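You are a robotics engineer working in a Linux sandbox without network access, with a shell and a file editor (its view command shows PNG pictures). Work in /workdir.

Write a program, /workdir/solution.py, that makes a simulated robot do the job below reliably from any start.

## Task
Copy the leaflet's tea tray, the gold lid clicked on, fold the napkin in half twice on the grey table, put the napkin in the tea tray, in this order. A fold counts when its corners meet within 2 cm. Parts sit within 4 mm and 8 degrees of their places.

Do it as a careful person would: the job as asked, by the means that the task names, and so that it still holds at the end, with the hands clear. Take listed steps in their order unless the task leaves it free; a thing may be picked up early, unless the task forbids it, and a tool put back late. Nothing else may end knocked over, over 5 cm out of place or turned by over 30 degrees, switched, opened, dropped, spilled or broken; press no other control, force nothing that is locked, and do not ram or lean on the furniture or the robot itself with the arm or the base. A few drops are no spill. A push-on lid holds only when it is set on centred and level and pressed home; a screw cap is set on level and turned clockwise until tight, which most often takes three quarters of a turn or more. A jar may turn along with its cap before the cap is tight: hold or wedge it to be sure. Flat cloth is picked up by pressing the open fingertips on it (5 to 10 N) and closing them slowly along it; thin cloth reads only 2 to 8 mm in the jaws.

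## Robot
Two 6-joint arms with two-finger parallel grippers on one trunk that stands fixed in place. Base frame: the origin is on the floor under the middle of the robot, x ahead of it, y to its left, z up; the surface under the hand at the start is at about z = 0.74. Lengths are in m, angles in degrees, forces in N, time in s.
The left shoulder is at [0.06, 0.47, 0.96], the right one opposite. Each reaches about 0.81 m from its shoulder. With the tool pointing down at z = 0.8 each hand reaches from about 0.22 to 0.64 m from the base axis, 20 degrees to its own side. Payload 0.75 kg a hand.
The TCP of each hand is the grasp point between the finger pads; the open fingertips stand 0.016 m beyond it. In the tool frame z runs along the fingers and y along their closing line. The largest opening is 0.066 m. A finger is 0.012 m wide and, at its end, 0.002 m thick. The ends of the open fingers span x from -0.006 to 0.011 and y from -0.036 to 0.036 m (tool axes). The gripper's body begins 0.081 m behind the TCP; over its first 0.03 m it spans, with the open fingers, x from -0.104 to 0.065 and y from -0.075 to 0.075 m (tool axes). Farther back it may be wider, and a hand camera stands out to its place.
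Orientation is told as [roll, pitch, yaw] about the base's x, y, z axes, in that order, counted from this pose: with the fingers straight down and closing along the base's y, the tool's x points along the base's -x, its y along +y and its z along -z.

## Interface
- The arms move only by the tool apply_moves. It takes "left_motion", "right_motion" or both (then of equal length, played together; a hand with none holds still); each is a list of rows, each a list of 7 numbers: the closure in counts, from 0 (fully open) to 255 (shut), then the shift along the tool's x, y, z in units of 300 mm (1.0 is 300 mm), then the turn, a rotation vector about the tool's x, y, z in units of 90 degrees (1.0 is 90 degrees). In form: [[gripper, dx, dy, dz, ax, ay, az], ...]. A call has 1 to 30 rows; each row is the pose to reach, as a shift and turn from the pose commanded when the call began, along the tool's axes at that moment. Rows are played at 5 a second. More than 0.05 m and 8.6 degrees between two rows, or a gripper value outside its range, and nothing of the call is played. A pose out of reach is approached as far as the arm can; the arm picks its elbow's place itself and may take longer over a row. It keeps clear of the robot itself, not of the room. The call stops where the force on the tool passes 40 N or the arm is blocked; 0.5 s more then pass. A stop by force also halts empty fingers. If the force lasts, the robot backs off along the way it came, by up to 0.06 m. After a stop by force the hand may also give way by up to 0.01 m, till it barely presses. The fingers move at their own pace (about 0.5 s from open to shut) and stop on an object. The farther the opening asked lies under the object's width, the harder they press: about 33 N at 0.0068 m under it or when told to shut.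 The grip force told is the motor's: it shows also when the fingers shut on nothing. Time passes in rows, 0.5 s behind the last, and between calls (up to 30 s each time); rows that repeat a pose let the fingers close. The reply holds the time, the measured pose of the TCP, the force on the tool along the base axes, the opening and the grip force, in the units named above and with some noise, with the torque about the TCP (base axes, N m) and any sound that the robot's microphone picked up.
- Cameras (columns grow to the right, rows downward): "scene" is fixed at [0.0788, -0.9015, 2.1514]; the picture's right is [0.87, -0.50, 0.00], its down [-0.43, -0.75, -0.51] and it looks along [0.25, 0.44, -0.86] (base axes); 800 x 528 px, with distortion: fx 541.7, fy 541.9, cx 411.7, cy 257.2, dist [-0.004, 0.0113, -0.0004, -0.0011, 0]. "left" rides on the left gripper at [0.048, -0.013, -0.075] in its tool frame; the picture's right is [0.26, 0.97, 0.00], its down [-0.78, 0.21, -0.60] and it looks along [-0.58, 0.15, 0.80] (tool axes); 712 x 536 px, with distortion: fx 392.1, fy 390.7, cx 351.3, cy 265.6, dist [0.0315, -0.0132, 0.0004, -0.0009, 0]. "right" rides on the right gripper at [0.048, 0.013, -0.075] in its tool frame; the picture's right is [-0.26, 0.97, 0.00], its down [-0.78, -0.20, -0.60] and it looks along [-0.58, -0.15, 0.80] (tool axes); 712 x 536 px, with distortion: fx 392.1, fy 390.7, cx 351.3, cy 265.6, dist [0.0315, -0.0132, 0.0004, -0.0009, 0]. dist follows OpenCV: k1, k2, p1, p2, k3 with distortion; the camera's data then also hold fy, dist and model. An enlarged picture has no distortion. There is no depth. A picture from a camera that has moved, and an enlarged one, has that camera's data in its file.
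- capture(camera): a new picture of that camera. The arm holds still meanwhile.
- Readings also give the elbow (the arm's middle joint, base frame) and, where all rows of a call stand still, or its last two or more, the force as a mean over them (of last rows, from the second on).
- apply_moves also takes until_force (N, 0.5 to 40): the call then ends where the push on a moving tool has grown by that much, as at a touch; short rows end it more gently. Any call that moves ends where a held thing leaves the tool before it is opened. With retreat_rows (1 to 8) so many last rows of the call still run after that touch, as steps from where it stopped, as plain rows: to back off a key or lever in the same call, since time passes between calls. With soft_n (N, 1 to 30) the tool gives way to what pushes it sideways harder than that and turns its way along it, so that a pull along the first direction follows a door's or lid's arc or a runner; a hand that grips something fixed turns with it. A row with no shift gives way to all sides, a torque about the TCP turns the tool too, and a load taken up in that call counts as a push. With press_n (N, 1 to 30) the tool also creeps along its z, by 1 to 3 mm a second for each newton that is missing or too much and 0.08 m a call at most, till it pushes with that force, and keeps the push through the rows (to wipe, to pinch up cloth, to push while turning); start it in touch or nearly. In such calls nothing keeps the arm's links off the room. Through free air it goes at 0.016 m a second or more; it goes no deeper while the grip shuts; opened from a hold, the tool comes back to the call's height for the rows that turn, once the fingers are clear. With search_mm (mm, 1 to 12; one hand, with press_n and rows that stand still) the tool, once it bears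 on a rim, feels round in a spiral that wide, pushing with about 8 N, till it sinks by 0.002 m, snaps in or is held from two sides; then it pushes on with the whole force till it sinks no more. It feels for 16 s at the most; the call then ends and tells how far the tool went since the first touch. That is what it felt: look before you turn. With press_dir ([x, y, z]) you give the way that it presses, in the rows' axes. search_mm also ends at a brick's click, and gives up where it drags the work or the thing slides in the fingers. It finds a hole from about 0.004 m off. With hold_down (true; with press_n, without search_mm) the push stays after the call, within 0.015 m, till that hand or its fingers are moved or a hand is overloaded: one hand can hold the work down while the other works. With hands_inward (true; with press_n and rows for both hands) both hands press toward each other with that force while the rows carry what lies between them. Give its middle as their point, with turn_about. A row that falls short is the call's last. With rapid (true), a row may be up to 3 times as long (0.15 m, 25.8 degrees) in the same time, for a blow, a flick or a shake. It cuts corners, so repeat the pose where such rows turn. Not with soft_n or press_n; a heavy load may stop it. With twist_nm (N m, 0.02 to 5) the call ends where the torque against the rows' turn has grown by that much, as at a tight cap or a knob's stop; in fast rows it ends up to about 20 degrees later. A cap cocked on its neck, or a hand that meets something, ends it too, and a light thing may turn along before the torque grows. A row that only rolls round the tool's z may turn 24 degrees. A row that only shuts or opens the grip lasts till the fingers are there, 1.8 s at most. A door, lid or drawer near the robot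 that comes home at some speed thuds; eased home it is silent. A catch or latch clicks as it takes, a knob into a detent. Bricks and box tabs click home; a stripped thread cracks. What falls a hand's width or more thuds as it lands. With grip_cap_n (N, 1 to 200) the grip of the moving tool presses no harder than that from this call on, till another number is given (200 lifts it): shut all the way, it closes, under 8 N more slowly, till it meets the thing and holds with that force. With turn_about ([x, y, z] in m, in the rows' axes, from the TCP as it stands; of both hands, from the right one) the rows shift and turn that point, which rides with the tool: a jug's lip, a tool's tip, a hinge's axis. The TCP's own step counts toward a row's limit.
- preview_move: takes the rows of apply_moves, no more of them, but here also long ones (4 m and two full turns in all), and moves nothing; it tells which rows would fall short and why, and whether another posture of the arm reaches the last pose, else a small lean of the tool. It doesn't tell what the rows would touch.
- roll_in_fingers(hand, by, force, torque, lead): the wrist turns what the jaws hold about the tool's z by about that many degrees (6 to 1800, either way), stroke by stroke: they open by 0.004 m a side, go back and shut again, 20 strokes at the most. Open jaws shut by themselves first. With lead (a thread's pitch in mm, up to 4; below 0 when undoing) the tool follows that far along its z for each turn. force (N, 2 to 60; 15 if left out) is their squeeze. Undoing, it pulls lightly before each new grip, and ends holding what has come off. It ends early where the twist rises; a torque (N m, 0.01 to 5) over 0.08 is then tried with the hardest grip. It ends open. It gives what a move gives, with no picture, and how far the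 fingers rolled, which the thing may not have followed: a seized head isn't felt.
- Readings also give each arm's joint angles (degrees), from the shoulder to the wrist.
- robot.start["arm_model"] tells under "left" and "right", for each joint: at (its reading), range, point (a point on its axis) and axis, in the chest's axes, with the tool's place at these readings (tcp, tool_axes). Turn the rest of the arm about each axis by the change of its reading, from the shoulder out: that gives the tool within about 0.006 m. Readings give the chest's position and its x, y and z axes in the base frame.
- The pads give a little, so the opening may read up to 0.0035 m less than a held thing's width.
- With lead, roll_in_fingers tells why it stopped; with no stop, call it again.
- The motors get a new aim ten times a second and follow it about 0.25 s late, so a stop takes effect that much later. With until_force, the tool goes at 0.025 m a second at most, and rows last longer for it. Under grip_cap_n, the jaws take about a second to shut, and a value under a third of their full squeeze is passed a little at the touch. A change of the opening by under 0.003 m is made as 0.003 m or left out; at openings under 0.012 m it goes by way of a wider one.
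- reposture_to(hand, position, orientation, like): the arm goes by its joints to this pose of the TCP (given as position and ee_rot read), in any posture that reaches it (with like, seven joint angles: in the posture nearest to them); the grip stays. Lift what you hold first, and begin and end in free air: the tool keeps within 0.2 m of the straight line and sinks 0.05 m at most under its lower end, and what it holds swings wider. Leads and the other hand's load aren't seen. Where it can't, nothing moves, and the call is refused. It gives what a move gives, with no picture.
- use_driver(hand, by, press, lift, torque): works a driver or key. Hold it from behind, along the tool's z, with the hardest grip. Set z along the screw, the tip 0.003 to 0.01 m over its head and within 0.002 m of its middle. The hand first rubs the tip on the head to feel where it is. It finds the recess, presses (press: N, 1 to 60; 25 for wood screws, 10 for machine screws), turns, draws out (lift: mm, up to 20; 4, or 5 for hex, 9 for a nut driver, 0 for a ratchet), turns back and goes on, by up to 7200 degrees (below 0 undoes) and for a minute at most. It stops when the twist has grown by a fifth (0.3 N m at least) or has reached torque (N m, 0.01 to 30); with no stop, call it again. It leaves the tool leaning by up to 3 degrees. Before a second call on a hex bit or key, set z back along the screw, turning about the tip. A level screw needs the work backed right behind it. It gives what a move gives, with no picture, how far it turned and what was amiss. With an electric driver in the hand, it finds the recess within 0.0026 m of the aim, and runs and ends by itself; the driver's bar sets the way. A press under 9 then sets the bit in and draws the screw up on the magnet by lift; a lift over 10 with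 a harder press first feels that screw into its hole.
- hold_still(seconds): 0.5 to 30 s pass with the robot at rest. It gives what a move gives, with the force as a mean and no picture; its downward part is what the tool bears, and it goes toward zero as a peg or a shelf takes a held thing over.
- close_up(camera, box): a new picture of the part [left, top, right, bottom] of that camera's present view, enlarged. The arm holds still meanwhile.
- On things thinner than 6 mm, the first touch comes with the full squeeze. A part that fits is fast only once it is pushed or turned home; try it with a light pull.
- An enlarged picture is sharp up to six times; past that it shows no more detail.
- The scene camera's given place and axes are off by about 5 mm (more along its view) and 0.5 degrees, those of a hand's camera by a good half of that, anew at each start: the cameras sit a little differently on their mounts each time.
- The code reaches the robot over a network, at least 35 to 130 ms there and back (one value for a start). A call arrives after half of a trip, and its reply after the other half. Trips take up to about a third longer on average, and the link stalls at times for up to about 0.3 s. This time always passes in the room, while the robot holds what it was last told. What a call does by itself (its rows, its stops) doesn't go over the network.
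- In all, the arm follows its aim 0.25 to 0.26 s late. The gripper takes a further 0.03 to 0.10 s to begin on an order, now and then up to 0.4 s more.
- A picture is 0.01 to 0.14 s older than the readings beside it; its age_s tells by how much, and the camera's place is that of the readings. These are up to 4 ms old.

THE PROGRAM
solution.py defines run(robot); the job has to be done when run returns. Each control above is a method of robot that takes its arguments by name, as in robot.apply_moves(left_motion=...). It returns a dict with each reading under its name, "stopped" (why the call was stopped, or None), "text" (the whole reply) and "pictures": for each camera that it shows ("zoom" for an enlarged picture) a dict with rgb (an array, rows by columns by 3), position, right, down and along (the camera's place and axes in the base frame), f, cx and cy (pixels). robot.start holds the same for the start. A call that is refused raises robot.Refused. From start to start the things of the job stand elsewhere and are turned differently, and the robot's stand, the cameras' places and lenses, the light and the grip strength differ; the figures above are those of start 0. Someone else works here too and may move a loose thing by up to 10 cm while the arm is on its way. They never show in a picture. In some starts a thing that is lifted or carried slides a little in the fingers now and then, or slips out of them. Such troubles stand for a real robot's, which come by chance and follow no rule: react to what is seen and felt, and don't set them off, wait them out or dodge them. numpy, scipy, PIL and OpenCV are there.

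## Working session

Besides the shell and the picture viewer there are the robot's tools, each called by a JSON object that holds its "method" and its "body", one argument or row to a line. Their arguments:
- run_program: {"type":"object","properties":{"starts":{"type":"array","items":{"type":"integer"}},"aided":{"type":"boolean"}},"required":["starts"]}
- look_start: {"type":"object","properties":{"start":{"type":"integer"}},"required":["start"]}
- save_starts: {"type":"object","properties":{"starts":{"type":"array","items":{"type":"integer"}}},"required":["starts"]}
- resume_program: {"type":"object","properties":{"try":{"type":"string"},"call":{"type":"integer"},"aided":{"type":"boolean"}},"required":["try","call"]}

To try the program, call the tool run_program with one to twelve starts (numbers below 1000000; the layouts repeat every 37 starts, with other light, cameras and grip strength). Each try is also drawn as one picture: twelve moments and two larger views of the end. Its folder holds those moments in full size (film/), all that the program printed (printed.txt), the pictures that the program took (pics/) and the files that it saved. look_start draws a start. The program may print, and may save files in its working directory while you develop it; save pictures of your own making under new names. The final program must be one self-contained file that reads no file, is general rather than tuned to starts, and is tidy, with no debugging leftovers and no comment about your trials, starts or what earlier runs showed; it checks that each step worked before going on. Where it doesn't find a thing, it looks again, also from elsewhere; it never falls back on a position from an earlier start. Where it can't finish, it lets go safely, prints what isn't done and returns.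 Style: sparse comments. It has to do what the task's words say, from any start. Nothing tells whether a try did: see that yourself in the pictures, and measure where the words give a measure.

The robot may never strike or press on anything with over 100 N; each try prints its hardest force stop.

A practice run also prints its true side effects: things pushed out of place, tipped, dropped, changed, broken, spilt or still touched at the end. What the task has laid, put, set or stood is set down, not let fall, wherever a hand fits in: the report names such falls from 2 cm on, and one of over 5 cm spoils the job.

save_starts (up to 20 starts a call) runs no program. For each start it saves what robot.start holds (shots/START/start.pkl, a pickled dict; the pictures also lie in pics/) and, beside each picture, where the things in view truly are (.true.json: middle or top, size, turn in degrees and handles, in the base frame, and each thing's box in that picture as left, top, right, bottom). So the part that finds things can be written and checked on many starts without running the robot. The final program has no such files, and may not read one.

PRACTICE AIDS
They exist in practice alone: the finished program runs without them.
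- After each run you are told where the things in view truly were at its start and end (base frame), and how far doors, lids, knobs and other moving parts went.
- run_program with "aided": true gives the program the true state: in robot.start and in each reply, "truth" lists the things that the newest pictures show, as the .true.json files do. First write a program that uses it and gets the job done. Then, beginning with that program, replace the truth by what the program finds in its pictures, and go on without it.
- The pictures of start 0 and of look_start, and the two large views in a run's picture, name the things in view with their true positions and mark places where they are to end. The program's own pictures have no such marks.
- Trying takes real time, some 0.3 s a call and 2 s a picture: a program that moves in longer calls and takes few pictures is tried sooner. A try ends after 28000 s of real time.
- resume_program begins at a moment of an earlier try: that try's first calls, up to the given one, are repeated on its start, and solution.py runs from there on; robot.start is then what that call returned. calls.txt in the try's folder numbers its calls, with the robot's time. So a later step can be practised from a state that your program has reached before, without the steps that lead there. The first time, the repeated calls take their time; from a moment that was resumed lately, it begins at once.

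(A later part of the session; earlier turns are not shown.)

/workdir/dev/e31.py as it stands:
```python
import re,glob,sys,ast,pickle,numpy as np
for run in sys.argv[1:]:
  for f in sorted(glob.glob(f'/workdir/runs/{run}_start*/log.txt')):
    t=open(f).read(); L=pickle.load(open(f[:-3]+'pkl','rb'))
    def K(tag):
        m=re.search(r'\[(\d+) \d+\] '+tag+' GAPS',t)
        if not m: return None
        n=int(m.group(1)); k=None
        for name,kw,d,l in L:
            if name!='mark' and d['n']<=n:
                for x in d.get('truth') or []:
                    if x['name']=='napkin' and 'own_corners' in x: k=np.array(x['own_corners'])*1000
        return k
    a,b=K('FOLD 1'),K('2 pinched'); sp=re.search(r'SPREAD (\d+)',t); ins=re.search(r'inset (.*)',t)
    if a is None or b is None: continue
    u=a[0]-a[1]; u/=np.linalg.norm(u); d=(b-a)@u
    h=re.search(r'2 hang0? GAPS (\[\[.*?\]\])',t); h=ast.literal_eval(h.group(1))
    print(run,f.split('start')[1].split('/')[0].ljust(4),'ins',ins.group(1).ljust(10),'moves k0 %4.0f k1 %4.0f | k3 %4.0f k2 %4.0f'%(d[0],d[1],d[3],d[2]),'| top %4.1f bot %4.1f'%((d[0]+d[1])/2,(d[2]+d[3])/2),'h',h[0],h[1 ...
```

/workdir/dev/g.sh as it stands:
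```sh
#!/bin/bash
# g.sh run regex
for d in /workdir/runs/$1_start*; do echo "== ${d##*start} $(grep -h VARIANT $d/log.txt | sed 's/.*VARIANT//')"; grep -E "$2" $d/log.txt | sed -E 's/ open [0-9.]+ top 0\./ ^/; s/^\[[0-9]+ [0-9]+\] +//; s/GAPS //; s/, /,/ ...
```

{"method": "run_program", "body": {
  "starts": [12,49,86,123,160,197,234,271,308,345,382,419],
  "aided": true
}}

```text
start 12: the program ran to its end; ended at 223 s after 108 calls; force stops 0; side effects: none; picture: runs/046_start12/film.png
truly, at the start (base frame, m): small tea cup middle [0.302, 0.528, 0.767], turned -171.0 degrees; small tea cup middle [0.642, 0.343, 0.767], turned 64.0 degrees; honey pot middle [0.728, 0.306, 0.777], turned -121.0 degrees; honey pot lid middle [0.284, 0.393, 0.754], turned 155.0 degrees; tea caddy middle [0.428, 0.483, 0.773], turned 168.0 degrees; tea strainer middle [0.464, 0.576, 0.754], turned -94.0 degrees; caddy lid middle [0.5, 0.399, 0.748], turned -68.0 degrees; napkin middle [0.458, 0.088, 0.74], its own corners [[0.283, 0.267, 0.741], [0.283, -0.077, 0.741], [0.624, -0.084, 0.741], [0.625, 0.26, 0.741]], 100% lying open; grey table top [0.585, 0.06, 0.74], turned -90.0 degrees; tea tray top [0.396, -0.285, 0.746], turned -90.0 degrees; tea tray middle [0.44, -0.285, 0.749], turned -90.0 degrees
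truly, at the end (base frame, m): small tea cup middle [0.302, 0.528, 0.767], turned -171.0 degrees; small tea cup middle [0.642, 0.343, 0.767], turned 64.0 degrees; honey pot middle [0.728, 0.306, 0.777], turned -121.0 degrees; honey pot lid middle [0.284, 0.393, 0.754], turned 155.0 degrees; tea caddy middle [0.428, 0.483, 0.773], turned 168.0 degrees; tea strainer middle [0.464, 0.576, 0.754], turned -94.0 degrees; caddy lid middle [0.5, 0.399, 0.748], turned -68.0 degrees; napkin middle [0.393, -0.307, 0.75], its own corners [[0.49, -0.238, 0.747], [0.461, -0.242, 0.75], [0.469, -0.227, 0.749], [0.478, -0.224, 0.748]], 27% lying open; grey table top [0.585, 0.06, 0.74], turned -90.0 degrees; tea tray top [0.396, -0.285, 0.746], turned -90.0 degrees; tea tray middle [0.44, -0.285, 0.749], turned -90.0 degrees; tea tray leaflet middle [0.783, -0.22, 0.873], turned -79.0 degrees

start 49: the program ran to its end; ended at 241 s after 122 calls; force stops 0; side effects: none; picture: runs/046_start49/film.png
truly, at the start (base frame, m): small tea cup middle [0.302, 0.528, 0.767], turned -171.0 degrees; small tea cup middle [0.642, 0.343, 0.767], turned 64.0 degrees; honey pot middle [0.728, 0.306, 0.777], turned -121.0 degrees; honey pot lid middle [0.284, 0.393, 0.754], turned 155.0 degrees; tea caddy middle [0.428, 0.483, 0.773], turned 168.0 degrees; tea strainer middle [0.464, 0.576, 0.754], turned -94.0 degrees; caddy lid middle [0.5, 0.399, 0.748], turned -68.0 degrees; napkin middle [0.458, 0.088, 0.74], its own corners [[0.283, 0.267, 0.741], [0.283, -0.077, 0.741], [0.624, -0.084, 0.741], [0.625, 0.26, 0.741]], 100% lying open; grey table top [0.585, 0.06, 0.74], turned -90.0 degrees; tea tray top [0.396, -0.285, 0.746], turned -90.0 degrees;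 tea tray middle [0.44, -0.285, 0.749], turned -90.0 degrees
truly, at the end (base frame, m): small tea cup middle [0.302, 0.528, 0.767], turned -171.0 degrees; small tea cup middle [0.642, 0.343, 0.767], turned 64.0 degrees; honey pot middle [0.728, 0.306, 0.777], turned -121.0 degrees; honey pot lid middle [0.284, 0.393, 0.754], turned 155.0 degrees; tea caddy middle [0.428, 0.483, 0.773], turned 168.0 degrees; tea strainer middle [0.464, 0.576, 0.754], turned -94.0 degrees; caddy lid middle [0.5, 0.399, 0.748], turned -68.0 degrees; napkin middle [0.397, -0.324, 0.751], its own corners [[0.487, -0.242, 0.747], [0.472, -0.252, 0.751], [0.471, -0.235, 0.748], [0.463, -0.237, 0.747]], 27% lying open; grey table top [0.585, 0.06, 0.74], turned -90.0 degrees; tea tray top [0.396, -0.285, 0.746], turned -90.0 degrees; tea tray middle [0.44, -0.285, 0.749], turned -90.0 degrees; tea tray leaflet middle [0.783, -0.22, 0.873], turned -79.0 degrees

start 86: the program ran to its end; ended at 247 s after 121 calls; force stops 0; side effects: none; picture: runs/046_start86/film.png
truly, at the start (base frame, m): small tea cup middle [0.302, 0.528, 0.767], turned -171.0 degrees; small tea cup middle [0.642, 0.343, 0.767], turned 64.0 degrees; honey pot middle [0.728, 0.306, 0.777], turned -121.0 degrees; honey pot lid middle [0.284, 0.393, 0.754], turned 155.0 degrees; tea caddy middle [0.428, 0.484, 0.773], turned 168.0 degrees; tea strainer middle [0.464, 0.576, 0.754], turned -94.0 degrees; caddy lid middle [0.5, 0.4, 0.748], turned -68.0 degrees; napkin middle [0.458, 0.088, 0.74], its own corners [[0.283, 0.267, 0.741], [0.283, -0.076, 0.741], [0.624, -0.083, 0.741], [0.624, 0.26, 0.741]], 100% lying open; grey table top [0.585, 0.06, 0.74], turned -90.0 degrees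; tea tray top [0.397, -0.285, 0.746], turned -90.0 degrees; tea tray middle [0.44, -0.285, 0.749], turned -90.0 degrees
truly, at the end (base frame, m): small tea cup middle [0.302, 0.528, 0.767], turned -171.0 degrees; small tea cup middle [0.642, 0.343, 0.767], turned 64.0 degrees; honey pot middle [0.728, 0.306, 0.777], turned -121.0 degrees; honey pot lid middle [0.284, 0.393, 0.754], turned 155.0 degrees; tea caddy middle [0.428, 0.484, 0.773], turned 168.0 degrees; tea strainer middle [0.464, 0.576, 0.754], turned -94.0 degrees; caddy lid middle [0.5, 0.4, 0.748], turned -68.0 degrees; napkin middle [0.399, -0.306, 0.751], its own corners [[0.505, -0.251, 0.747], [0.477, -0.247, 0.75], [0.487, -0.233, 0.748], [0.49, -0.237, 0.748]], 26% lying open; grey table top [0.585, 0.06, 0.74], turned -90.0 degrees; tea tray top [0.396, -0.285, 0.746], turned -90.0 degrees; tea tray middle [0.44, -0.285, 0.749], turned -90.0 degrees; tea tray leaflet middle [0.783, -0.22, 0.873], turned -79.0 degrees

start 123: the program ran to its end; ended at 222 s after 109 calls; force stops 0; side effects: none; picture: runs/046_start123/film.png
truly, at the start (base frame, m): small tea cup middle [0.302, 0.528, 0.767], turned -171.0 degrees; small tea cup middle [0.642, 0.343, 0.767], turned 64.0 degrees; honey pot middle [0.728, 0.306, 0.777], turned -121.0 degrees; honey pot lid middle [0.284, 0.393, 0.754], turned 155.0 degrees; tea caddy middle [0.428, 0.483, 0.773], turned 168.0 degrees; tea strainer middle [0.464, 0.576, 0.754], turned -94.0 degrees; caddy lid middle [0.5, 0.399, 0.748], turned -68.0 degrees; napkin middle [0.458, 0.088, 0.74], its own corners [[0.283, 0.267, 0.741], [0.283, -0.077, 0.741], [0.624, -0.084, 0.741], [0.625, 0.26, 0.741]], 100% lying open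; grey table top [0.585, 0.06, 0.74], turned -90.0 degrees; tea tray top [0.396, -0.285, 0.746], turned -90.0 degrees; tea tray middle [0.44, -0.285, 0.749], turned -90.0 degrees
truly, at the end (base frame, m): small tea cup middle [0.302, 0.528, 0.767], turned -171.0 degrees; small tea cup middle [0.642, 0.343, 0.767], turned 64.0 degrees; honey pot middle [0.728, 0.306, 0.777], turned -121.0 degrees; honey pot lid middle [0.284, 0.393, 0.754], turned 155.0 degrees; tea caddy middle [0.428, 0.483, 0.773], turned 168.0 degrees; tea strainer middle [0.464, 0.576, 0.754], turned -94.0 degrees; caddy lid middle [0.5, 0.399, 0.748], turned -68.0 degrees; napkin middle [0.458, 0.115, 0.755], its own corners [[0.482, 0.111, 0.741], [0.525, 0.014, 0.742], [0.524, 0.078, 0.741], [0.498, 0.119, 0.741]], 24% lying open; grey table top [0.585, 0.06, 0.74], turned -90.0 degrees; tea tray top [0.396, -0.285, 0.746], turned -90.0 degrees; tea tray middle [0.44, -0.285, 0.749], turned -90.0 degrees; tea tray leaflet middle [0.783, -0.22, 0.873], turned -79.0 degrees

start 160: the program ran to its end; ended at 230 s after 111 calls; force stops 0; side effects: none; picture: runs/046_start160/film.png
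truly, at the start (base frame, m): small tea cup middle [0.302, 0.528, 0.767], turned -171.0 degrees; small tea cup middle [0.642, 0.343, 0.767], turned 64.0 degrees; honey pot middle [0.728, 0.306, 0.777], turned -121.0 degrees; honey pot lid middle [0.284, 0.393, 0.754], turned 155.0 degrees; tea caddy middle [0.428, 0.484, 0.773], turned 168.0 degrees; tea strainer middle [0.464, 0.576, 0.754], turned -94.0 degrees; caddy lid middle [0.5, 0.4, 0.748], turned -68.0 degrees; napkin middle [0.458, 0.088, 0.74], its own corners [[0.283, 0.267, 0.741], [0.283, -0.076, 0.741], [0.624, -0.083, 0.741], [0.624, 0.26, 0.741]], 100% lying open; grey table top [0.585, 0.06, 0.74], turned -90.0 degrees; tea tray top [0.397, -0.285, 0.746], turned -90.0 degrees; tea tray middle [0.44, -0.285, 0.749], turned -90.0 degrees
truly, at the end (base frame, m): small tea cup middle [0.302, 0.528, 0.767], turned -171.0 degrees; small tea cup middle [0.642, 0.343, 0.767], turned 64.0 degrees; honey pot middle [0.728, 0.306, 0.777], turned -121.0 degrees; honey pot lid middle [0.284, 0.393, 0.754], turned 155.0 degrees; tea caddy middle [0.428, 0.484, 0.773], turned 168.0 degrees; tea strainer middle [0.464, 0.576, 0.754], turned -94.0 degrees; caddy lid middle [0.5, 0.4, 0.748], turned -68.0 degrees; napkin middle [0.394, -0.29, 0.752], its own corners [[0.488, -0.213, 0.747], [0.467, -0.213, 0.75], [0.455, -0.201, 0.748], [0.459, -0.198, 0.747]], 27% lying open; grey table top [0.585, 0.06, 0.74], turned -90.0 degrees; tea tray top [0.397, -0.285, 0.746], turned -90.0 degrees; tea tray middle [0.44, -0.285, 0.749], turned -90.0 degrees; tea tray leaflet middle [0.783, -0.22, 0.873], turned -79.0 degrees

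start 197: the program ran to its end; ended at 213 s after 108 calls; force stops 0; side effects: none; picture: runs/046_start197/film.png
truly, at the start (base frame, m): small tea cup middle [0.302, 0.528, 0.767], turned -171.0 degrees; small tea cup middle [0.642, 0.343, 0.767], turned 64.0 degrees; honey pot middle [0.728, 0.306, 0.777], turned -121.0 degrees; honey pot lid middle [0.284, 0.393, 0.754], turned 155.0 degrees; tea caddy middle [0.428, 0.484, 0.773], turned 168.0 degrees; tea strainer middle [0.464, 0.576, 0.754], turned -94.0 degrees; caddy lid middle [0.5, 0.4, 0.748], turned -68.0 degrees; napkin middle [0.458, 0.088, 0.74], its own corners [[0.283, 0.267, 0.741], [0.283, -0.076, 0.741], [0.624, -0.083, 0.741], [0.624, 0.26, 0.741]], 100% lying open; grey table top [0.585, 0.06, 0.74], turned -90.0 degrees; tea tray top [0.397, -0.285, 0.746], turned -90.0 degrees; tea tray middle [0.44, -0.285, 0.749], turned -90.0 degrees
truly, at the end (base frame, m): small tea cup middle [0.302, 0.528, 0.767], turned -171.0 degrees; small tea cup middle [0.642, 0.343, 0.767], turned 64.0 degrees; honey pot middle [0.728, 0.306, 0.777], turned -121.0 degrees; honey pot lid middle [0.284, 0.393, 0.754], turned 155.0 degrees; tea caddy middle [0.428, 0.484, 0.773], turned 168.0 degrees; tea strainer middle [0.464, 0.576, 0.754], turned -94.0 degrees; caddy lid middle [0.5, 0.4, 0.748], turned -68.0 degrees; napkin middle [0.397, -0.31, 0.751], its own corners [[0.495, -0.237, 0.747], [0.47, -0.241, 0.75], [0.467, -0.224, 0.748], [0.488, -0.235, 0.748]], 27% lying open; grey table top [0.585, 0.06, 0.74], turned -90.0 degrees; tea tray top [0.396, -0.285, 0.746], turned -90.0 degrees; tea tray middle [0.44, -0.285, 0.749], turned -90.0 degrees; tea tray leaflet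 middle [0.783, -0.22, 0.873], turned -79.0 degrees

start 234: the program ran to its end; ended at 216 s after 111 calls; force stops 0; side effects: none; picture: runs/046_start234/film.png
truly, at the start (base frame, m): small tea cup middle [0.302, 0.528, 0.767], turned -171.0 degrees; small tea cup middle [0.642, 0.343, 0.767], turned 64.0 degrees; honey pot middle [0.728, 0.306, 0.777], turned -121.0 degrees; honey pot lid middle [0.284, 0.393, 0.754], turned 155.0 degrees; tea caddy middle [0.428, 0.483, 0.773], turned 168.0 degrees; tea strainer middle [0.464, 0.576, 0.754], turned -94.0 degrees; caddy lid middle [0.5, 0.399, 0.748], turned -68.0 degrees; napkin middle [0.458, 0.088, 0.74], its own corners [[0.283, 0.267, 0.741], [0.283, -0.077, 0.741], [0.624, -0.084, 0.741], [0.625, 0.26, 0.741]], 100% lying open; grey table top [0.585, 0.06, 0.74], turned -90.0 degrees; tea tray top [0.396, -0.285, 0.746], turned -90.0 degrees; tea tray middle [0.44, -0.285, 0.749], turned -90.0 degrees
truly, at the end (base frame, m): small tea cup middle [0.302, 0.528, 0.767], turned -171.0 degrees; small tea cup middle [0.642, 0.343, 0.767], turned 64.0 degrees; honey pot middle [0.728, 0.306, 0.777], turned -121.0 degrees; honey pot lid middle [0.284, 0.393, 0.754], turned 155.0 degrees; tea caddy middle [0.428, 0.483, 0.773], turned 168.0 degrees; caddy lid middle [0.5, 0.399, 0.748], turned -68.0 degrees; napkin middle [0.377, -0.318, 0.754], its own corners [[0.45, -0.229, 0.747], [0.427, -0.229, 0.751], [0.423, -0.217, 0.747], [0.431, -0.217, 0.747]], 27% lying open; grey table top [0.585, 0.06, 0.74], turned -90.0 degrees; tea tray top [0.396, -0.285, 0.746], turned -90.0 degrees; tea tray middle [0.44, -0.285, 0.749], turned -90.0 degrees; tea tray leaflet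 middle [0.783, -0.22, 0.873], turned -79.0 degrees

start 271: the program ran to its end; ended at 220 s after 105 calls; force stops 0; side effects: none; picture: runs/046_start271/film.png
truly, at the start (base frame, m): small tea cup middle [0.302, 0.528, 0.767], turned -171.0 degrees; small tea cup middle [0.642, 0.343, 0.767], turned 64.0 degrees; honey pot middle [0.728, 0.306, 0.777], turned -121.0 degrees; honey pot lid middle [0.284, 0.393, 0.754], turned 155.0 degrees; tea caddy middle [0.428, 0.483, 0.773], turned 168.0 degrees; tea strainer middle [0.464, 0.576, 0.754], turned -94.0 degrees; caddy lid middle [0.5, 0.399, 0.748], turned -68.0 degrees; napkin middle [0.458, 0.088, 0.74], its own corners [[0.283, 0.267, 0.741], [0.283, -0.077, 0.741], [0.624, -0.084, 0.741], [0.625, 0.26, 0.741]], 100% lying open; grey table top [0.585, 0.06, 0.74], turned -90.0 degrees; tea tray top [0.396, -0.285, 0.746], turned -90.0 degrees; tea tray middle [0.44, -0.285, 0.749], turned -90.0 degrees
truly, at the end (base frame, m): small tea cup middle [0.302, 0.528, 0.767], turned -171.0 degrees; small tea cup middle [0.642, 0.343, 0.767], turned 64.0 degrees; honey pot middle [0.728, 0.306, 0.777], turned -121.0 degrees; honey pot lid middle [0.284, 0.393, 0.754], turned 155.0 degrees; tea caddy middle [0.428, 0.483, 0.773], turned 168.0 degrees; tea strainer middle [0.464, 0.576, 0.754], turned -94.0 degrees; caddy lid middle [0.5, 0.399, 0.748], turned -68.0 degrees; napkin middle [0.4, -0.322, 0.751], its own corners [[0.505, -0.257, 0.747], [0.47, -0.254, 0.751], [0.492, -0.258, 0.749], [0.483, -0.249, 0.748]], 26% lying open; grey table top [0.585, 0.06, 0.74], turned -90.0 degrees; tea tray top [0.396, -0.285, 0.746], turned -90.0 degrees; tea tray middle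 [0.44, -0.285, 0.749], turned -90.0 degrees; tea tray leaflet middle [0.783, -0.22, 0.873], turned -79.0 degrees

start 308: the program ran to its end; ended at 243 s after 122 calls; force stops 0; side effects: none; picture: runs/046_start308/film.png
truly, at the start (base frame, m): small tea cup middle [0.302, 0.528, 0.767], turned -171.0 degrees; small tea cup middle [0.642, 0.343, 0.767], turned 64.0 degrees; honey pot middle [0.728, 0.306, 0.777], turned -121.0 degrees; tea caddy middle [0.428, 0.483, 0.773], turned 168.0 degrees; tea strainer middle [0.464, 0.576, 0.754], turned -94.0 degrees; caddy lid middle [0.5, 0.399, 0.748], turned -68.0 degrees; napkin middle [0.458, 0.088, 0.74], its own corners [[0.283, 0.267, 0.741], [0.283, -0.077, 0.741], [0.624, -0.084, 0.741], [0.625, 0.26, 0.741]], 100% lying open; grey table top [0.585, 0.06, 0.74], turned -90.0 degrees; tea tray top [0.396, -0.285, 0.746], turned -90.0 degrees
truly, at the end (base frame, m): small tea cup middle [0.302, 0.528, 0.767], turned -171.0 degrees; small tea cup middle [0.642, 0.343, 0.767], turned 64.0 degrees; honey pot middle [0.728, 0.306, 0.777], turned -121.0 degrees; honey pot lid middle [0.284, 0.393, 0.754], turned 155.0 degrees; tea caddy middle [0.428, 0.483, 0.773], turned 168.0 degrees; tea strainer middle [0.464, 0.576, 0.754], turned -94.0 degrees; caddy lid middle [0.5, 0.399, 0.748], turned -68.0 degrees; napkin middle [0.388, -0.327, 0.754], its own corners [[0.486, -0.256, 0.747], [0.468, -0.261, 0.75], [0.46, -0.249, 0.749], [0.466, -0.248, 0.748]], 25% lying open; grey table top [0.585, 0.06, 0.74], turned -90.0 degrees; tea tray top [0.396, -0.286, 0.746], turned -90.0 degrees; tea tray middle [0.44, -0.286, 0.749], turned -90.0 degrees; tea tray leaflet middle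 [0.783, -0.22, 0.873], turned -79.0 degrees

start 345: the program ran to its end; ended at 245 s after 120 calls; force stops 0; side effects: none; picture: runs/046_start345/film.png
truly, at the start (base frame, m): small tea cup middle [0.302, 0.528, 0.767], turned -171.0 degrees; small tea cup middle [0.642, 0.343, 0.767], turned 64.0 degrees; honey pot middle [0.728, 0.306, 0.777], turned -121.0 degrees; honey pot lid middle [0.284, 0.393, 0.754], turned 155.0 degrees; tea caddy middle [0.428, 0.483, 0.773], turned 168.0 degrees; tea strainer middle [0.464, 0.576, 0.754], turned -94.0 degrees; caddy lid middle [0.5, 0.399, 0.748], turned -68.0 degrees; napkin middle [0.458, 0.088, 0.74], its own corners [[0.283, 0.267, 0.741], [0.283, -0.077, 0.741], [0.624, -0.084, 0.741], [0.625, 0.26, 0.741]], 100% lying open; grey table top [0.585, 0.06, 0.74], turned -90.0 degrees; tea tray top [0.396, -0.285, 0.746], turned -90.0 degrees
truly, at the end (base frame, m): small tea cup middle [0.302, 0.528, 0.767], turned -171.0 degrees; small tea cup middle [0.642, 0.343, 0.767], turned 64.0 degrees; honey pot middle [0.728, 0.306, 0.777], turned -121.0 degrees; honey pot lid middle [0.284, 0.393, 0.754], turned 155.0 degrees; tea caddy middle [0.428, 0.483, 0.773], turned 168.0 degrees; tea strainer middle [0.464, 0.576, 0.754], turned -94.0 degrees; caddy lid middle [0.5, 0.399, 0.748], turned -68.0 degrees; napkin middle [0.387, -0.299, 0.751], its own corners [[0.481, -0.227, 0.747], [0.46, -0.242, 0.751], [0.459, -0.212, 0.748], [0.466, -0.21, 0.747]], 28% lying open; grey table top [0.585, 0.06, 0.74], turned -90.0 degrees; tea tray top [0.396, -0.285, 0.746], turned -90.0 degrees; tea tray middle [0.44, -0.285, 0.749], turned -90.0 degrees; tea tray leaflet middle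 [0.783, -0.22, 0.873], turned -79.0 degrees

start 382: the program ran to its end; ended at 194 s after 98 calls; force stops 0; side effects: none; picture: runs/046_start382/film.png
truly, at the start (base frame, m): small tea cup middle [0.302, 0.528, 0.767], turned -171.0 degrees; small tea cup middle [0.642, 0.343, 0.767], turned 64.0 degrees; honey pot middle [0.728, 0.306, 0.777], turned -121.0 degrees; honey pot lid middle [0.284, 0.393, 0.754], turned 155.0 degrees; tea caddy middle [0.428, 0.483, 0.773], turned 168.0 degrees; tea strainer middle [0.464, 0.576, 0.754], turned -94.0 degrees; caddy lid middle [0.5, 0.399, 0.748], turned -68.0 degrees; napkin middle [0.458, 0.088, 0.74], its own corners [[0.283, 0.267, 0.741], [0.283, -0.077, 0.741], [0.624, -0.084, 0.741], [0.625, 0.26, 0.741]], 100% lying open; grey table top [0.585, 0.06, 0.74], turned -90.0 degrees; tea tray top [0.396, -0.285, 0.746], turned -90.0 degrees; tea tray middle [0.44, -0.285, 0.749], turned -90.0 degrees
truly, at the end (base frame, m): small tea cup middle [0.302, 0.528, 0.767], turned -171.0 degrees; small tea cup middle [0.642, 0.343, 0.767], turned 64.0 degrees; honey pot middle [0.728, 0.306, 0.777], turned -121.0 degrees; honey pot lid middle [0.284, 0.393, 0.754], turned 155.0 degrees; tea caddy middle [0.428, 0.483, 0.773], turned 168.0 degrees; tea strainer middle [0.464, 0.576, 0.754], turned -94.0 degrees; caddy lid middle [0.5, 0.399, 0.748], turned -68.0 degrees; napkin middle [0.38, -0.297, 0.754], its own corners [[0.499, -0.256, 0.747], [0.492, -0.258, 0.748], [0.378, -0.165, 0.747], [0.311, -0.174, 0.747]], 31% lying open; grey table top [0.585, 0.06, 0.74], turned -90.0 degrees; tea tray top [0.396, -0.285, 0.746], turned -90.0 degrees; tea tray middle [0.44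, -0.285, 0.749], turned -90.0 degrees; tea tray leaflet middle [0.783, -0.22, 0.873], turned -79.0 degrees

start 419: the program ran to its end; ended at 224 s after 112 calls; force stops 0; side effects: none; picture: runs/046_start419/film.png
truly, at the start (base frame, m): small tea cup middle [0.302, 0.528, 0.767], turned -171.0 degrees; small tea cup middle [0.642, 0.343, 0.767], turned 64.0 degrees; honey pot middle [0.728, 0.306, 0.777], turned -121.0 degrees; honey pot lid middle [0.284, 0.393, 0.754], turned 155.0 degrees; tea caddy middle [0.428, 0.483, 0.773], turned 168.0 degrees; tea strainer middle [0.464, 0.576, 0.754], turned -94.0 degrees; caddy lid middle [0.5, 0.399, 0.748], turned -68.0 degrees; napkin middle [0.458, 0.088, 0.74], its own corners [[0.283, 0.267, 0.741], [0.283, -0.077, 0.741], [0.624, -0.084, 0.741], [0.625, 0.26, 0.741]], 100% lying open; grey table top [0.585, 0.06, 0.74], turned -90.0 degrees; tea tray top [0.396, -0.285, 0.746], turned -90.0 degrees; tea tray middle [0.44, -0.285, 0.749], turned -90.0 degrees
truly, at the end (base frame, m): small tea cup middle [0.302, 0.528, 0.767], turned -171.0 degrees; small tea cup middle [0.642, 0.343, 0.767], turned 64.0 degrees; honey pot middle [0.728, 0.306, 0.777], turned -121.0 degrees; honey pot lid middle [0.284, 0.393, 0.754], turned 155.0 degrees; tea caddy middle [0.428, 0.483, 0.773], turned 168.0 degrees; tea strainer middle [0.464, 0.576, 0.754], turned -94.0 degrees; caddy lid middle [0.5, 0.399, 0.748], turned -68.0 degrees; napkin middle [0.396, -0.306, 0.75], its own corners [[0.503, -0.238, 0.747], [0.471, -0.24, 0.75], [0.473, -0.23, 0.749], [0.482, -0.229, 0.747]], 27% lying open; grey table top [0.585, 0.06, 0.74], turned -90.0 degrees; tea tray top [0.396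, -0.285, 0.746], turned -90.0 degrees; tea tray middle [0.44, -0.285, 0.749], turned -90.0 degrees; tea tray leaflet middle [0.783, -0.22, 0.873], turned -79.0 degrees
```

```bash
cd /workdir; dev/g.sh 046 "STRIP|inch|INCH|FOLD 1|2 hang0|FOLD 2|SPREAD|IN TRAY|STOPPED|Trace|Error" 120 | sed 's/,\[-\?[0-9]*,-34[0-9],-\?[0-9]\]//g'; python dev/e31.py 046 | sed 's/, /,/g'
```

```text
== 12  ('b', 30, 38, 14, 6)
PINCH 1 [(0.0052,np.float64(0.741)),(0.002,np.float64(0.7402))]
STRIP [[7,-6,0],[7,-7,0]] ^755
inch closed [[7,-6,0],[5,-4,-2],[-7,-326,1],[-9,-324,-1]] ^759
INCH b 30 38 14 6 [[7,-6,0],[7,2,-1],[-7,-334,0]] ^755
FOLD 1 [[7,-6,0],[7,2,-1],[-7,-334,0]] ^755
call 62 STOPPED stopped in row 7 (left hand): the held thing left the tool; the commanded pose is now the measured one
2 pinched [[5,-4,0],[7,0,-1],[-14,-301,1],[-12,-297,0]] ^766
2 hang0 [[12,-2,-4],[6,7,-2],[12,-16,1],[6,-7,3]] ^948
FOLD 2 [[13,11,0],[3,10,-1],[10,4,2],[0,3,1]] ^765
SPREAD 19
PINCH 3 0.0093 inner moved [-4.7  6.8]
3 pinched [[13,10,0],[8,9,-3],[5,3,4],[0,2,1]] ^778
IN TRAY [[-12,14,1],[8,15,-1],[-29,-4,3],[-9,-3,1]] ^776
SPREAD END 29
== 123  ('b', 60, 38, 22, 6)
PINCH 1 [(0.0055,np.float64(0.7444)),(0.0055,np.float64(0.7402))]
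STRIP [[7,-7,0],[-1,-6,-1]] ^755
inch closed [[12,-2,0],[-2,-5,-4],[-8,-330,4],[-22,-333,0]] ^757
INCH b 60 38 22 6 [[12,-2,0],[-2,-1,-1],[-9,-338,1],[-23,-337,0]] ^756
FOLD 1 [[12,-2,0],[-2,-1,-1],[-9,-338,1],[-23,-337,0]] ^756
call 63 STOPPED stopped in row 7 (left hand): the held thing left the tool; the commanded pose is now the measured one
2 pinched [[5,3,0],[-4,3,0],[-65,-322,0],[-74,-322,0]] ^78
call 67 STOPPED stopped in row 4 (right hand): the held thing left the tool; the commanded pose is now the measured one
2 hang0 [[9,-15,-4],[24,19,-24],[-32,-73,20],[-17,-39,0]] ^95
FOLD 2 [[16,8,0],[-2,63,-3],[44,-97,3],[26,-42,0]] ^784
SPREAD 108
PINCH 3 0 inner moved [-19.8   2.2]
3 pinched [[16,8,0],[-1,64,-1],[43,-97,1],[26,-41,0]] ^783
IN TRAY [[16,8,0],[-1,64,-1],[43,-97,1],[26,-41,0]] ^783
SPREAD END 108
== 160  ('b', 30, 38, 18, 3)
PINCH 1 [(0.0018,np.float64(0.7406)),(0.0043,np.float64(0.7409))]
STRIP [[4,-7,-1],[5,-7,0]] ^755
inch closed [[12,-2,0],[4,-5,-2],[5,-325,1],[-3,-328,-1]] ^758
INCH b 30 38 18 3 [[12,-2,0],[4,3,-2],[-2,-335,0]] ^758
FOLD 1 [[12,-2,0],[4,3,-2],[-2,-335,0]] ^758
2 pinched [[5,-4,0],[3,0,0],[-5,-303,0],[-7,-299,0]] ^769
2 hang0 [[14,-2,-6],[6,5,-1],[21,-45,-2],[13,-38,3]] ^95
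FOLD 2 [[16,29,0],[0,12,-1],[15,10,2],[-1,-7,1]] ^781
SPREAD 33
PINCH 3 0.0032 inner moved [-8.4  6.3]
3 pinched [[17,33,0],[4,5,-3],[10,23,4],[-3,-5,1]] ^784
IN TRAY [[-29,15,0],[-12,12,-2],[-21,0,3],[-4,-3,1]] ^794
SPREAD END 35
== 197  ('b', 45, 55, 18, 10)
PINCH 1 [(0.0053,np.float64(0.7406)),(0.0034,np.float64(0.7403))]
STRIP [[3,-7,-1],[6,-7,0]] ^755
call 43 STOPPED stopped in row 6 (right hand): the held thing left the tool; the commanded pose is now the measured one
inch closed [[10,-1,0],[5,-5,-4],[8,-324,4],[3,-328,0]] ^764
INCH b 45 55 18 10 [[12,-1,0],[5,-3,0],[10,-337,0],[3,-339,0]] ^758
FOLD 1 [[12,-1,0],[5,-3,0],[10,-337,0],[3,-339,0]] ^758
2 pinched [[12,-1,0],[4,-1,0],[-4,-303,0],[-12,-303,0]] ^765
2 hang0 [[5,-4,1],[1,10,-4],[27,-26,2],[23,-12,-3]] ^946
FOLD 2 [[1,8,1],[2,13,0],[9,15,1],[10,20,0]] ^766
SPREAD 30
PINCH 3 0.0109 inner moved [-2.6  5.6]
3 pinched [[1,8,1],[1,12,1],[12,15,0],[12,19,0]] ^769
IN TRAY [[-7,2,1],[-3,17,-2],[-25,-4,3],[-21,11,0]] ^774
SPREAD END 30
== 234  ('a', 40, 35, 14, 6)
PINCH 1 [(0.0019,np.float64(0.7411)),(0.0036,np.float64(0.74))]
STRIP [[6,-6,0],[7,-7,0]] ^755
inch closed [[6,-6,0],[2,-4,0]] ^756
INCH a 40 35 14 6 [[7,-5,0],[3,-4,0]] ^754
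inch closed [[14,1,0],[4,-6,-1],[1,-327,0],[-9,-334,-1]] ^757
INCH b 40 38 18 6 [[14,1,0],[1,2,-1]] ^757
FOLD 1 [[14,1,0],[1,2,-1]] ^757
2 pinched [[10,-2,0],[-4,6,0],[-8,-297,0],[-22,-289,0]] ^772
2 hang0 [[4,-1,-3],[9,7,-6],[2,-29,2],[7,-21,-1]] ^947
FOLD 2 [[13,9,0],[4,12,-2],[13,-1,2],[4,2,0]] ^773
SPREAD 20
PINCH 3 0.0077 inner moved [-4.6  4.7]
3 pinched [[13,11,0],[3,9,-3],[13,4,3],[3,2,0]] ^782
IN TRAY [[-19,12,0],[-4,12,-4],[-23,0,4],[-8,0,0]] ^778
SPREAD END 29
== 271  ('a', 40, 35, 22, 6)
PINCH 1 [(0.0056,np.float64(0.7399)),(0.002,np.float64(0.7399))]
STRIP [[4,-7,-1],[5,-7,0]] ^755
inch closed [[3,-8,-1],[1,-3,0]] ^759
INCH a 40 35 22 6 [[3,-8,-1],[2,-3,0]] ^756
inch closed [[8,-3,0],[2,-4,-2],[6,-332,2],[0,-333,0]] ^758
INCH b 40 38 18 6 [[9,-2,0],[2,0,0],[0,-338,0]] ^756
FOLD 1 [[9,-2,0],[2,0,0],[0,-338,0]] ^756
2 pinched [[5,-7,0],[-11,10,-1],[3,-302,1],[-13,-285,0]] ^775
2 hang0 [[7,-1,1],[-14,15,5],[4,-26,10],[-17,-10,14]] ^949
FOLD 2 [[3,22,1],[-6,-5,-3],[2,3,3],[-7,-24,-1]] ^772
SPREAD 25
PINCH 3 0.0073 inner moved [-4.   6.2]
3 pinched [[4,23,1],[-3,-6,-2],[-2,7,3],[-9,-22,0]] ^776
IN TRAY [[-22,8,1],[22,-4,-2],[-35,3,4],[9,-9,1]] ^778
SPREAD END 35
== 308  ('a', 25, 35, 14, 6)
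PINCH 1 [(0.0047,np.float64(0.7413)),(0.0036,np.float64(0.7407))]
STRIP [[2,-9,-1],[8,-9,0]] ^755
inch closed [[2,-8,-1],[8,-8,0]] ^757
INCH a 25 35 14 6 [[2,-8,-1],[8,-8,0]] ^756
inch closed [[8,-3,0],[6,-2,-3],[10,-332,3],[8,-331,0]] ^76
INCH b 40 38 18 6 [[7,-4,0],[8,-1,0]] ^757
inch closed [[8,-4,0],[7,-2,0]] ^757
INCH a 25 35 14 6 [[8,-4,0],[8,-2,0]] ^757
FOLD 1 [[8,-4,0],[8,-2,0]] ^757
call 76 STOPPED stopped in row 8 (left hand): the held thing left the tool; the commanded pose is now the measured one
2 pinched [[5,-5,0],[6,-2,0],[10,-305,0],[11,-302,0]] ^768
2 hang0 [[11,-2,-4],[5,5,-8],[21,-34,2],[15,-27,-2]] ^951
FOLD 2 [[9,20,0],[1,11,0],[16,9,0],[8,0,0]] ^777
SPREAD 26
PINCH 3 0.0076 inner moved [-3.8  3.9]
3 pinched [[9,20,0],[1,12,0],[16,8,0],[8,0,0]] ^778
IN TRAY [[-20,8,1],[-8,12,-1],[-18,-5,3],[-6,-1,1]] ^787
SPREAD END 26
== 345  ('a', 25, 35, 22, 6)
PINCH 1 [(0.0058,np.float64(0.7413)),(0.0021,np.float64(0.7406))]
STRIP [[6,-6,0],[6,-6,0]] ^756
inch closed [[6,-6,0],[7,-6,0]] ^761
INCH a 25 35 22 6 [[6,-6,0],[7,-6,0]] ^756
inch closed [[15,2,0],[7,-7,-1],[20,-323,0],[12,-332,-1]] ^757
INCH b 40 38 18 6 [[15,2,0],[3,4,0],[12,-338,0]] ^757
FOLD 1 [[15,2,0],[3,4,0],[12,-338,0]] ^757
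call 74 STOPPED stopped in row 6 (left hand): the held thing left the tool; the commanded pose is now the measured one
2 pinched [[12,0,0],[-1,5,0],[0,-291,0],[-13,-286,0]] ^774
2 hang0 [[5,-2,-7],[9,16,-4],[-3,-32,3],[1,-14,6]] ^95
FOLD 2 [[17,13,0],[2,11,-2],[14,3,3],[-1,1,1]] ^774
SPREAD 21
PINCH 3 0.0116 inner moved [-5.1  4.7]
3 pinched [[16,14,0],[17,12,-3],[-3,3,4],[-2,1,1]] ^778
IN TRAY [[-15,17,0],[-1,30,-3],[-21,-15,4],[-7,-2,1]] ^775
SPREAD END 32
== 382  ('a', 40, 70, 18, 6)
PINCH 1 [(0.0064,np.float64(0.7411)),(0.005,np.float64(0.7406))]
STRIP [[70,-11,0],[9,8,0],[-57,-325,0]] ^759
FOLD 1 [[70,-11,0],[9,8,0],[-57,-325,0]] ^759
2 pinched [[77,5,0],[7,2,-1],[1,-294,1],[-69,-297,0]] ^772
2 hang0 [[143,40,-32],[94,-44,-28],[21,-13,-4],[-28,-97,0]] ^945
FOLD 2 [[-40,192,0],[55,158,3],[12,17,0],[107,-17,3]] ^775
SPREAD 196
PINCH 3 0.0022 inner moved [-9.2  5.9]
3 pinched [[-28,196,-1],[66,157,0],[13,17,0],[107,-22,1]] ^787
IN TRAY [[-188,82,0],[-114,93,-1],[-7,-2,1],[67,9,0]] ^781
SPREAD END 205
== 419  ('a', 55, 35, 18, 6)
PINCH 1 [(0.0056,np.float64(0.7407)),(0.007,np.float64(0.7408))]
STRIP [[5,-8,0],[7,-7,0]] ^756
inch closed [[6,-8,0],[5,-6,0]] ^757
INCH a 55 35 18 6 [[5,-8,0],[4,-6,0]] ^756
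inch closed [[8,-4,0],[6,-8,-1],[4,-326,0],[2,-330,-1]] ^758
INCH b 40 38 18 6 [[9,-3,0],[3,1,-1],[0,-336,0]] ^756
FOLD 1 [[9,-3,0],[3,1,-1],[0,-336,0]] ^756
2 pinched [[6,-5,0],[1,-2,-1],[6,-305,1],[1,-302,0]] ^776
2 hang0 [[7,-1,-3],[3,0,-6],[15,-30,2],[11,-29,-1]] ^945
FOLD 2 [[17,22,0],[3,0,-2],[15,18,4],[1,-4,2]] ^762
SPREAD 27
PINCH 3 0.0071 inner moved [-5.2  5.7]
3 pinched [[17,22,0],[5,-3,-1],[12,22,4],[0,-3,3]] ^77
IN TRAY [[-21,9,0],[2,10,-1],[-32,-2,3],[-9,-1,2]] ^77
SPREAD END 32
== 49  ('b', 30, 38, 22, 6)
PINCH 1 [(0.0051,np.float64(0.7424)),(0.0055,np.float64(0.7401))]
STRIP [[4,-8,-1],[5,-8,0]] ^755
inch closed [[8,-4,0],[5,-10,-2],[-1,-321,1],[-4,-327,-1]] ^757
INCH b 30 38 22 6 [[8,-4,0],[1,-1,0],[-3,-336,0],[-10,-333,0]] ^756
inch closed [[7,-4,0],[-4,0,-1],[-2,-338,0]] ^756
INCH a 40 35 18 6 [[7,-4,0],[-3,-1,-1],[-3,-339,0]] ^756
inch closed [[14,3,0],[-4,-3,-8],[24,-318,8],[6,-324,0]] ^761
INCH b 30 38 22 6 [[15,3,0],[-7,7,-5],[20,-333,5],[-2,-329,0]] ^758
FOLD 1 [[15,3,0],[-7,7,-5],[20,-333,5],[-2,-329,0]] ^758
call 74 STOPPED stopped in row 5 (left hand): the held thing left the tool; the commanded pose is now the measured one
call 76 STOPPED stopped in row 3 (left hand): the held thing left the tool; the commanded pose is now the measured one
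2 pinched [[8,-2,0],[-6,2,-1],[10,-303,1],[-4,-299,0]] ^774
2 hang0 [[18,-1,-6],[6,5,-11],[13,-47,5],[1,-41,0]] ^945
FOLD 2 [[11,24,0],[7,3,-3],[8,6,3],[4,-15,0]] ^772
SPREAD 26
PINCH 3 0.0086 inner moved [-5.1  4.5]
3 pinched [[12,23,0],[9,3,-3],[6,5,3],[3,-15,0]] ^787
IN TRAY [[-24,5,0],[-1,17,-3],[-15,-10,4],[8,2,1]] ^775
SPREAD END 24
== 86  ('b', 60, 38, 14, 6)
PINCH 1 [(0.0048,np.float64(0.7412)),(0.0034,np.float64(0.7403))]
STRIP [[4,-7,-1],[5,-8,0]] ^755
inch closed [[5,-5,0],[4,-7,0],[2,-336,0],[1,-338,0]] ^756
INCH b 60 38 14 6 [[5,-5,0],[4,-3,0]] ^756
inch closed [[6,-5,0],[4,-2,0]] ^764
INCH a 40 35 18 6 [[5,-5,0],[5,-2,0]] ^759
inch closed [[6,-3,0],[3,-1,0],[13,-338,0]] ^756
INCH b 60 38 14 6 [[6,-4,0],[4,-1,0],[11,-339,0]] ^756
FOLD 1 [[6,-4,0],[4,-1,0],[11,-339,0]] ^756
call 74 STOPPED stopped in row 5 (left hand): the held thing left the tool; the commanded pose is now the measured one
call 76 STOPPED stopped in row 4 (left hand): the held thing left the tool; the commanded pose is now the measured one
2 pinched [[3,-7,-1],[-4,3,0],[5,-313,-1],[-2,-303,0]] ^765
2 hang0 [[9,0,-3],[-1,0,-4],[15,-31,1],[5,-31,0]] ^948
FOLD 2 [[8,19,0],[0,-4,-1],[13,12,2],[5,-11,1]] ^767
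SPREAD 20
PINCH 3 0.0092 inner moved [-6.9  6.7]
3 pinched [[8,19,0],[1,-5,-1],[11,14,2],[4,-10,1]] ^766
IN TRAY [[-15,14,1],[10,14,-2],[-28,4,3],[-3,4,0]] ^776
SPREAD END 28
046 12   ins 9.4 11.8   moves k0  -20 k1   21 | k3  -18 k2   19 | top  0.6 bot  0.6 h [12,-2,-4] [6,7,-2] S 19
046 123  ins 12.2 12.6  moves k0    4 k1   19 | k3    9 k2   23 | top 11.6 bot 16.0 h [9,-15,-4] [24,19,-24] S 108
046 160  ins 11.0 10.6  moves k0  -19 k1   18 | k3  -21 k2   15 | top -0.6 bot -3.0 h [14,-2,-6] [6,5,-1] S 33
046 197  ins 11.8 13.4  moves k0  -16 k1   18 | k3  -16 k2   20 | top  0.8 bot  1.8 h [5,-4,1] [1,10,-4] S 30
046 234  ins 9.0 11.8   moves k0  -19 k1   25 | k3  -22 k2   29 | top  3.0 bot  3.5 h [4,-1,-3] [9,7,-6] S 20
046 271  ins 9.4 10.2   moves k0  -17 k1   21 | k3  -22 k2   31 | top  2.0 bot  4.7 h [7,-1,1] [-14,15,5] S 25
046 308  ins 10.6 11.4  moves k0  -18 k1   21 | k3  -19 k2   21 | top  1.4 bot  1.0 h [11,-2,-4] [5,5,-8] S 26
046 345  ins 9.8 11.4   moves k0  -18 k1   32 | k3  -20 k2   34 | top  7.2 bot  6.9 h [5,-2,-7] [9,16,-4] S 21
046 382  ins 9.0 7.0    moves k0  -22 k1   28 | k3   -6 k2   22 | top  3.0 bot  8.0 h [143,40,-32] [94,-44,-28] S 196
046 419  ins 11.8 12.2  moves k0  -16 k1   19 | k3  -18 k2   16 | top  1.5 bot -1.0 h [7,-1,-3] [3,0,-6] S 27
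046 49   ins 11.0 10.2  moves k0  -15 k1   15 | k3  -20 k2   10 | top -0.1 bot -5.0 h [18,-1,-6] [6,5,-11] S 26
046 86   ins 8.6 12.2   moves k0  -12 k1   17 | k3  -15 k2   21 | top  2.3 bot  3.1 h [9,0,-3] [-1,0,-4] S 20
```

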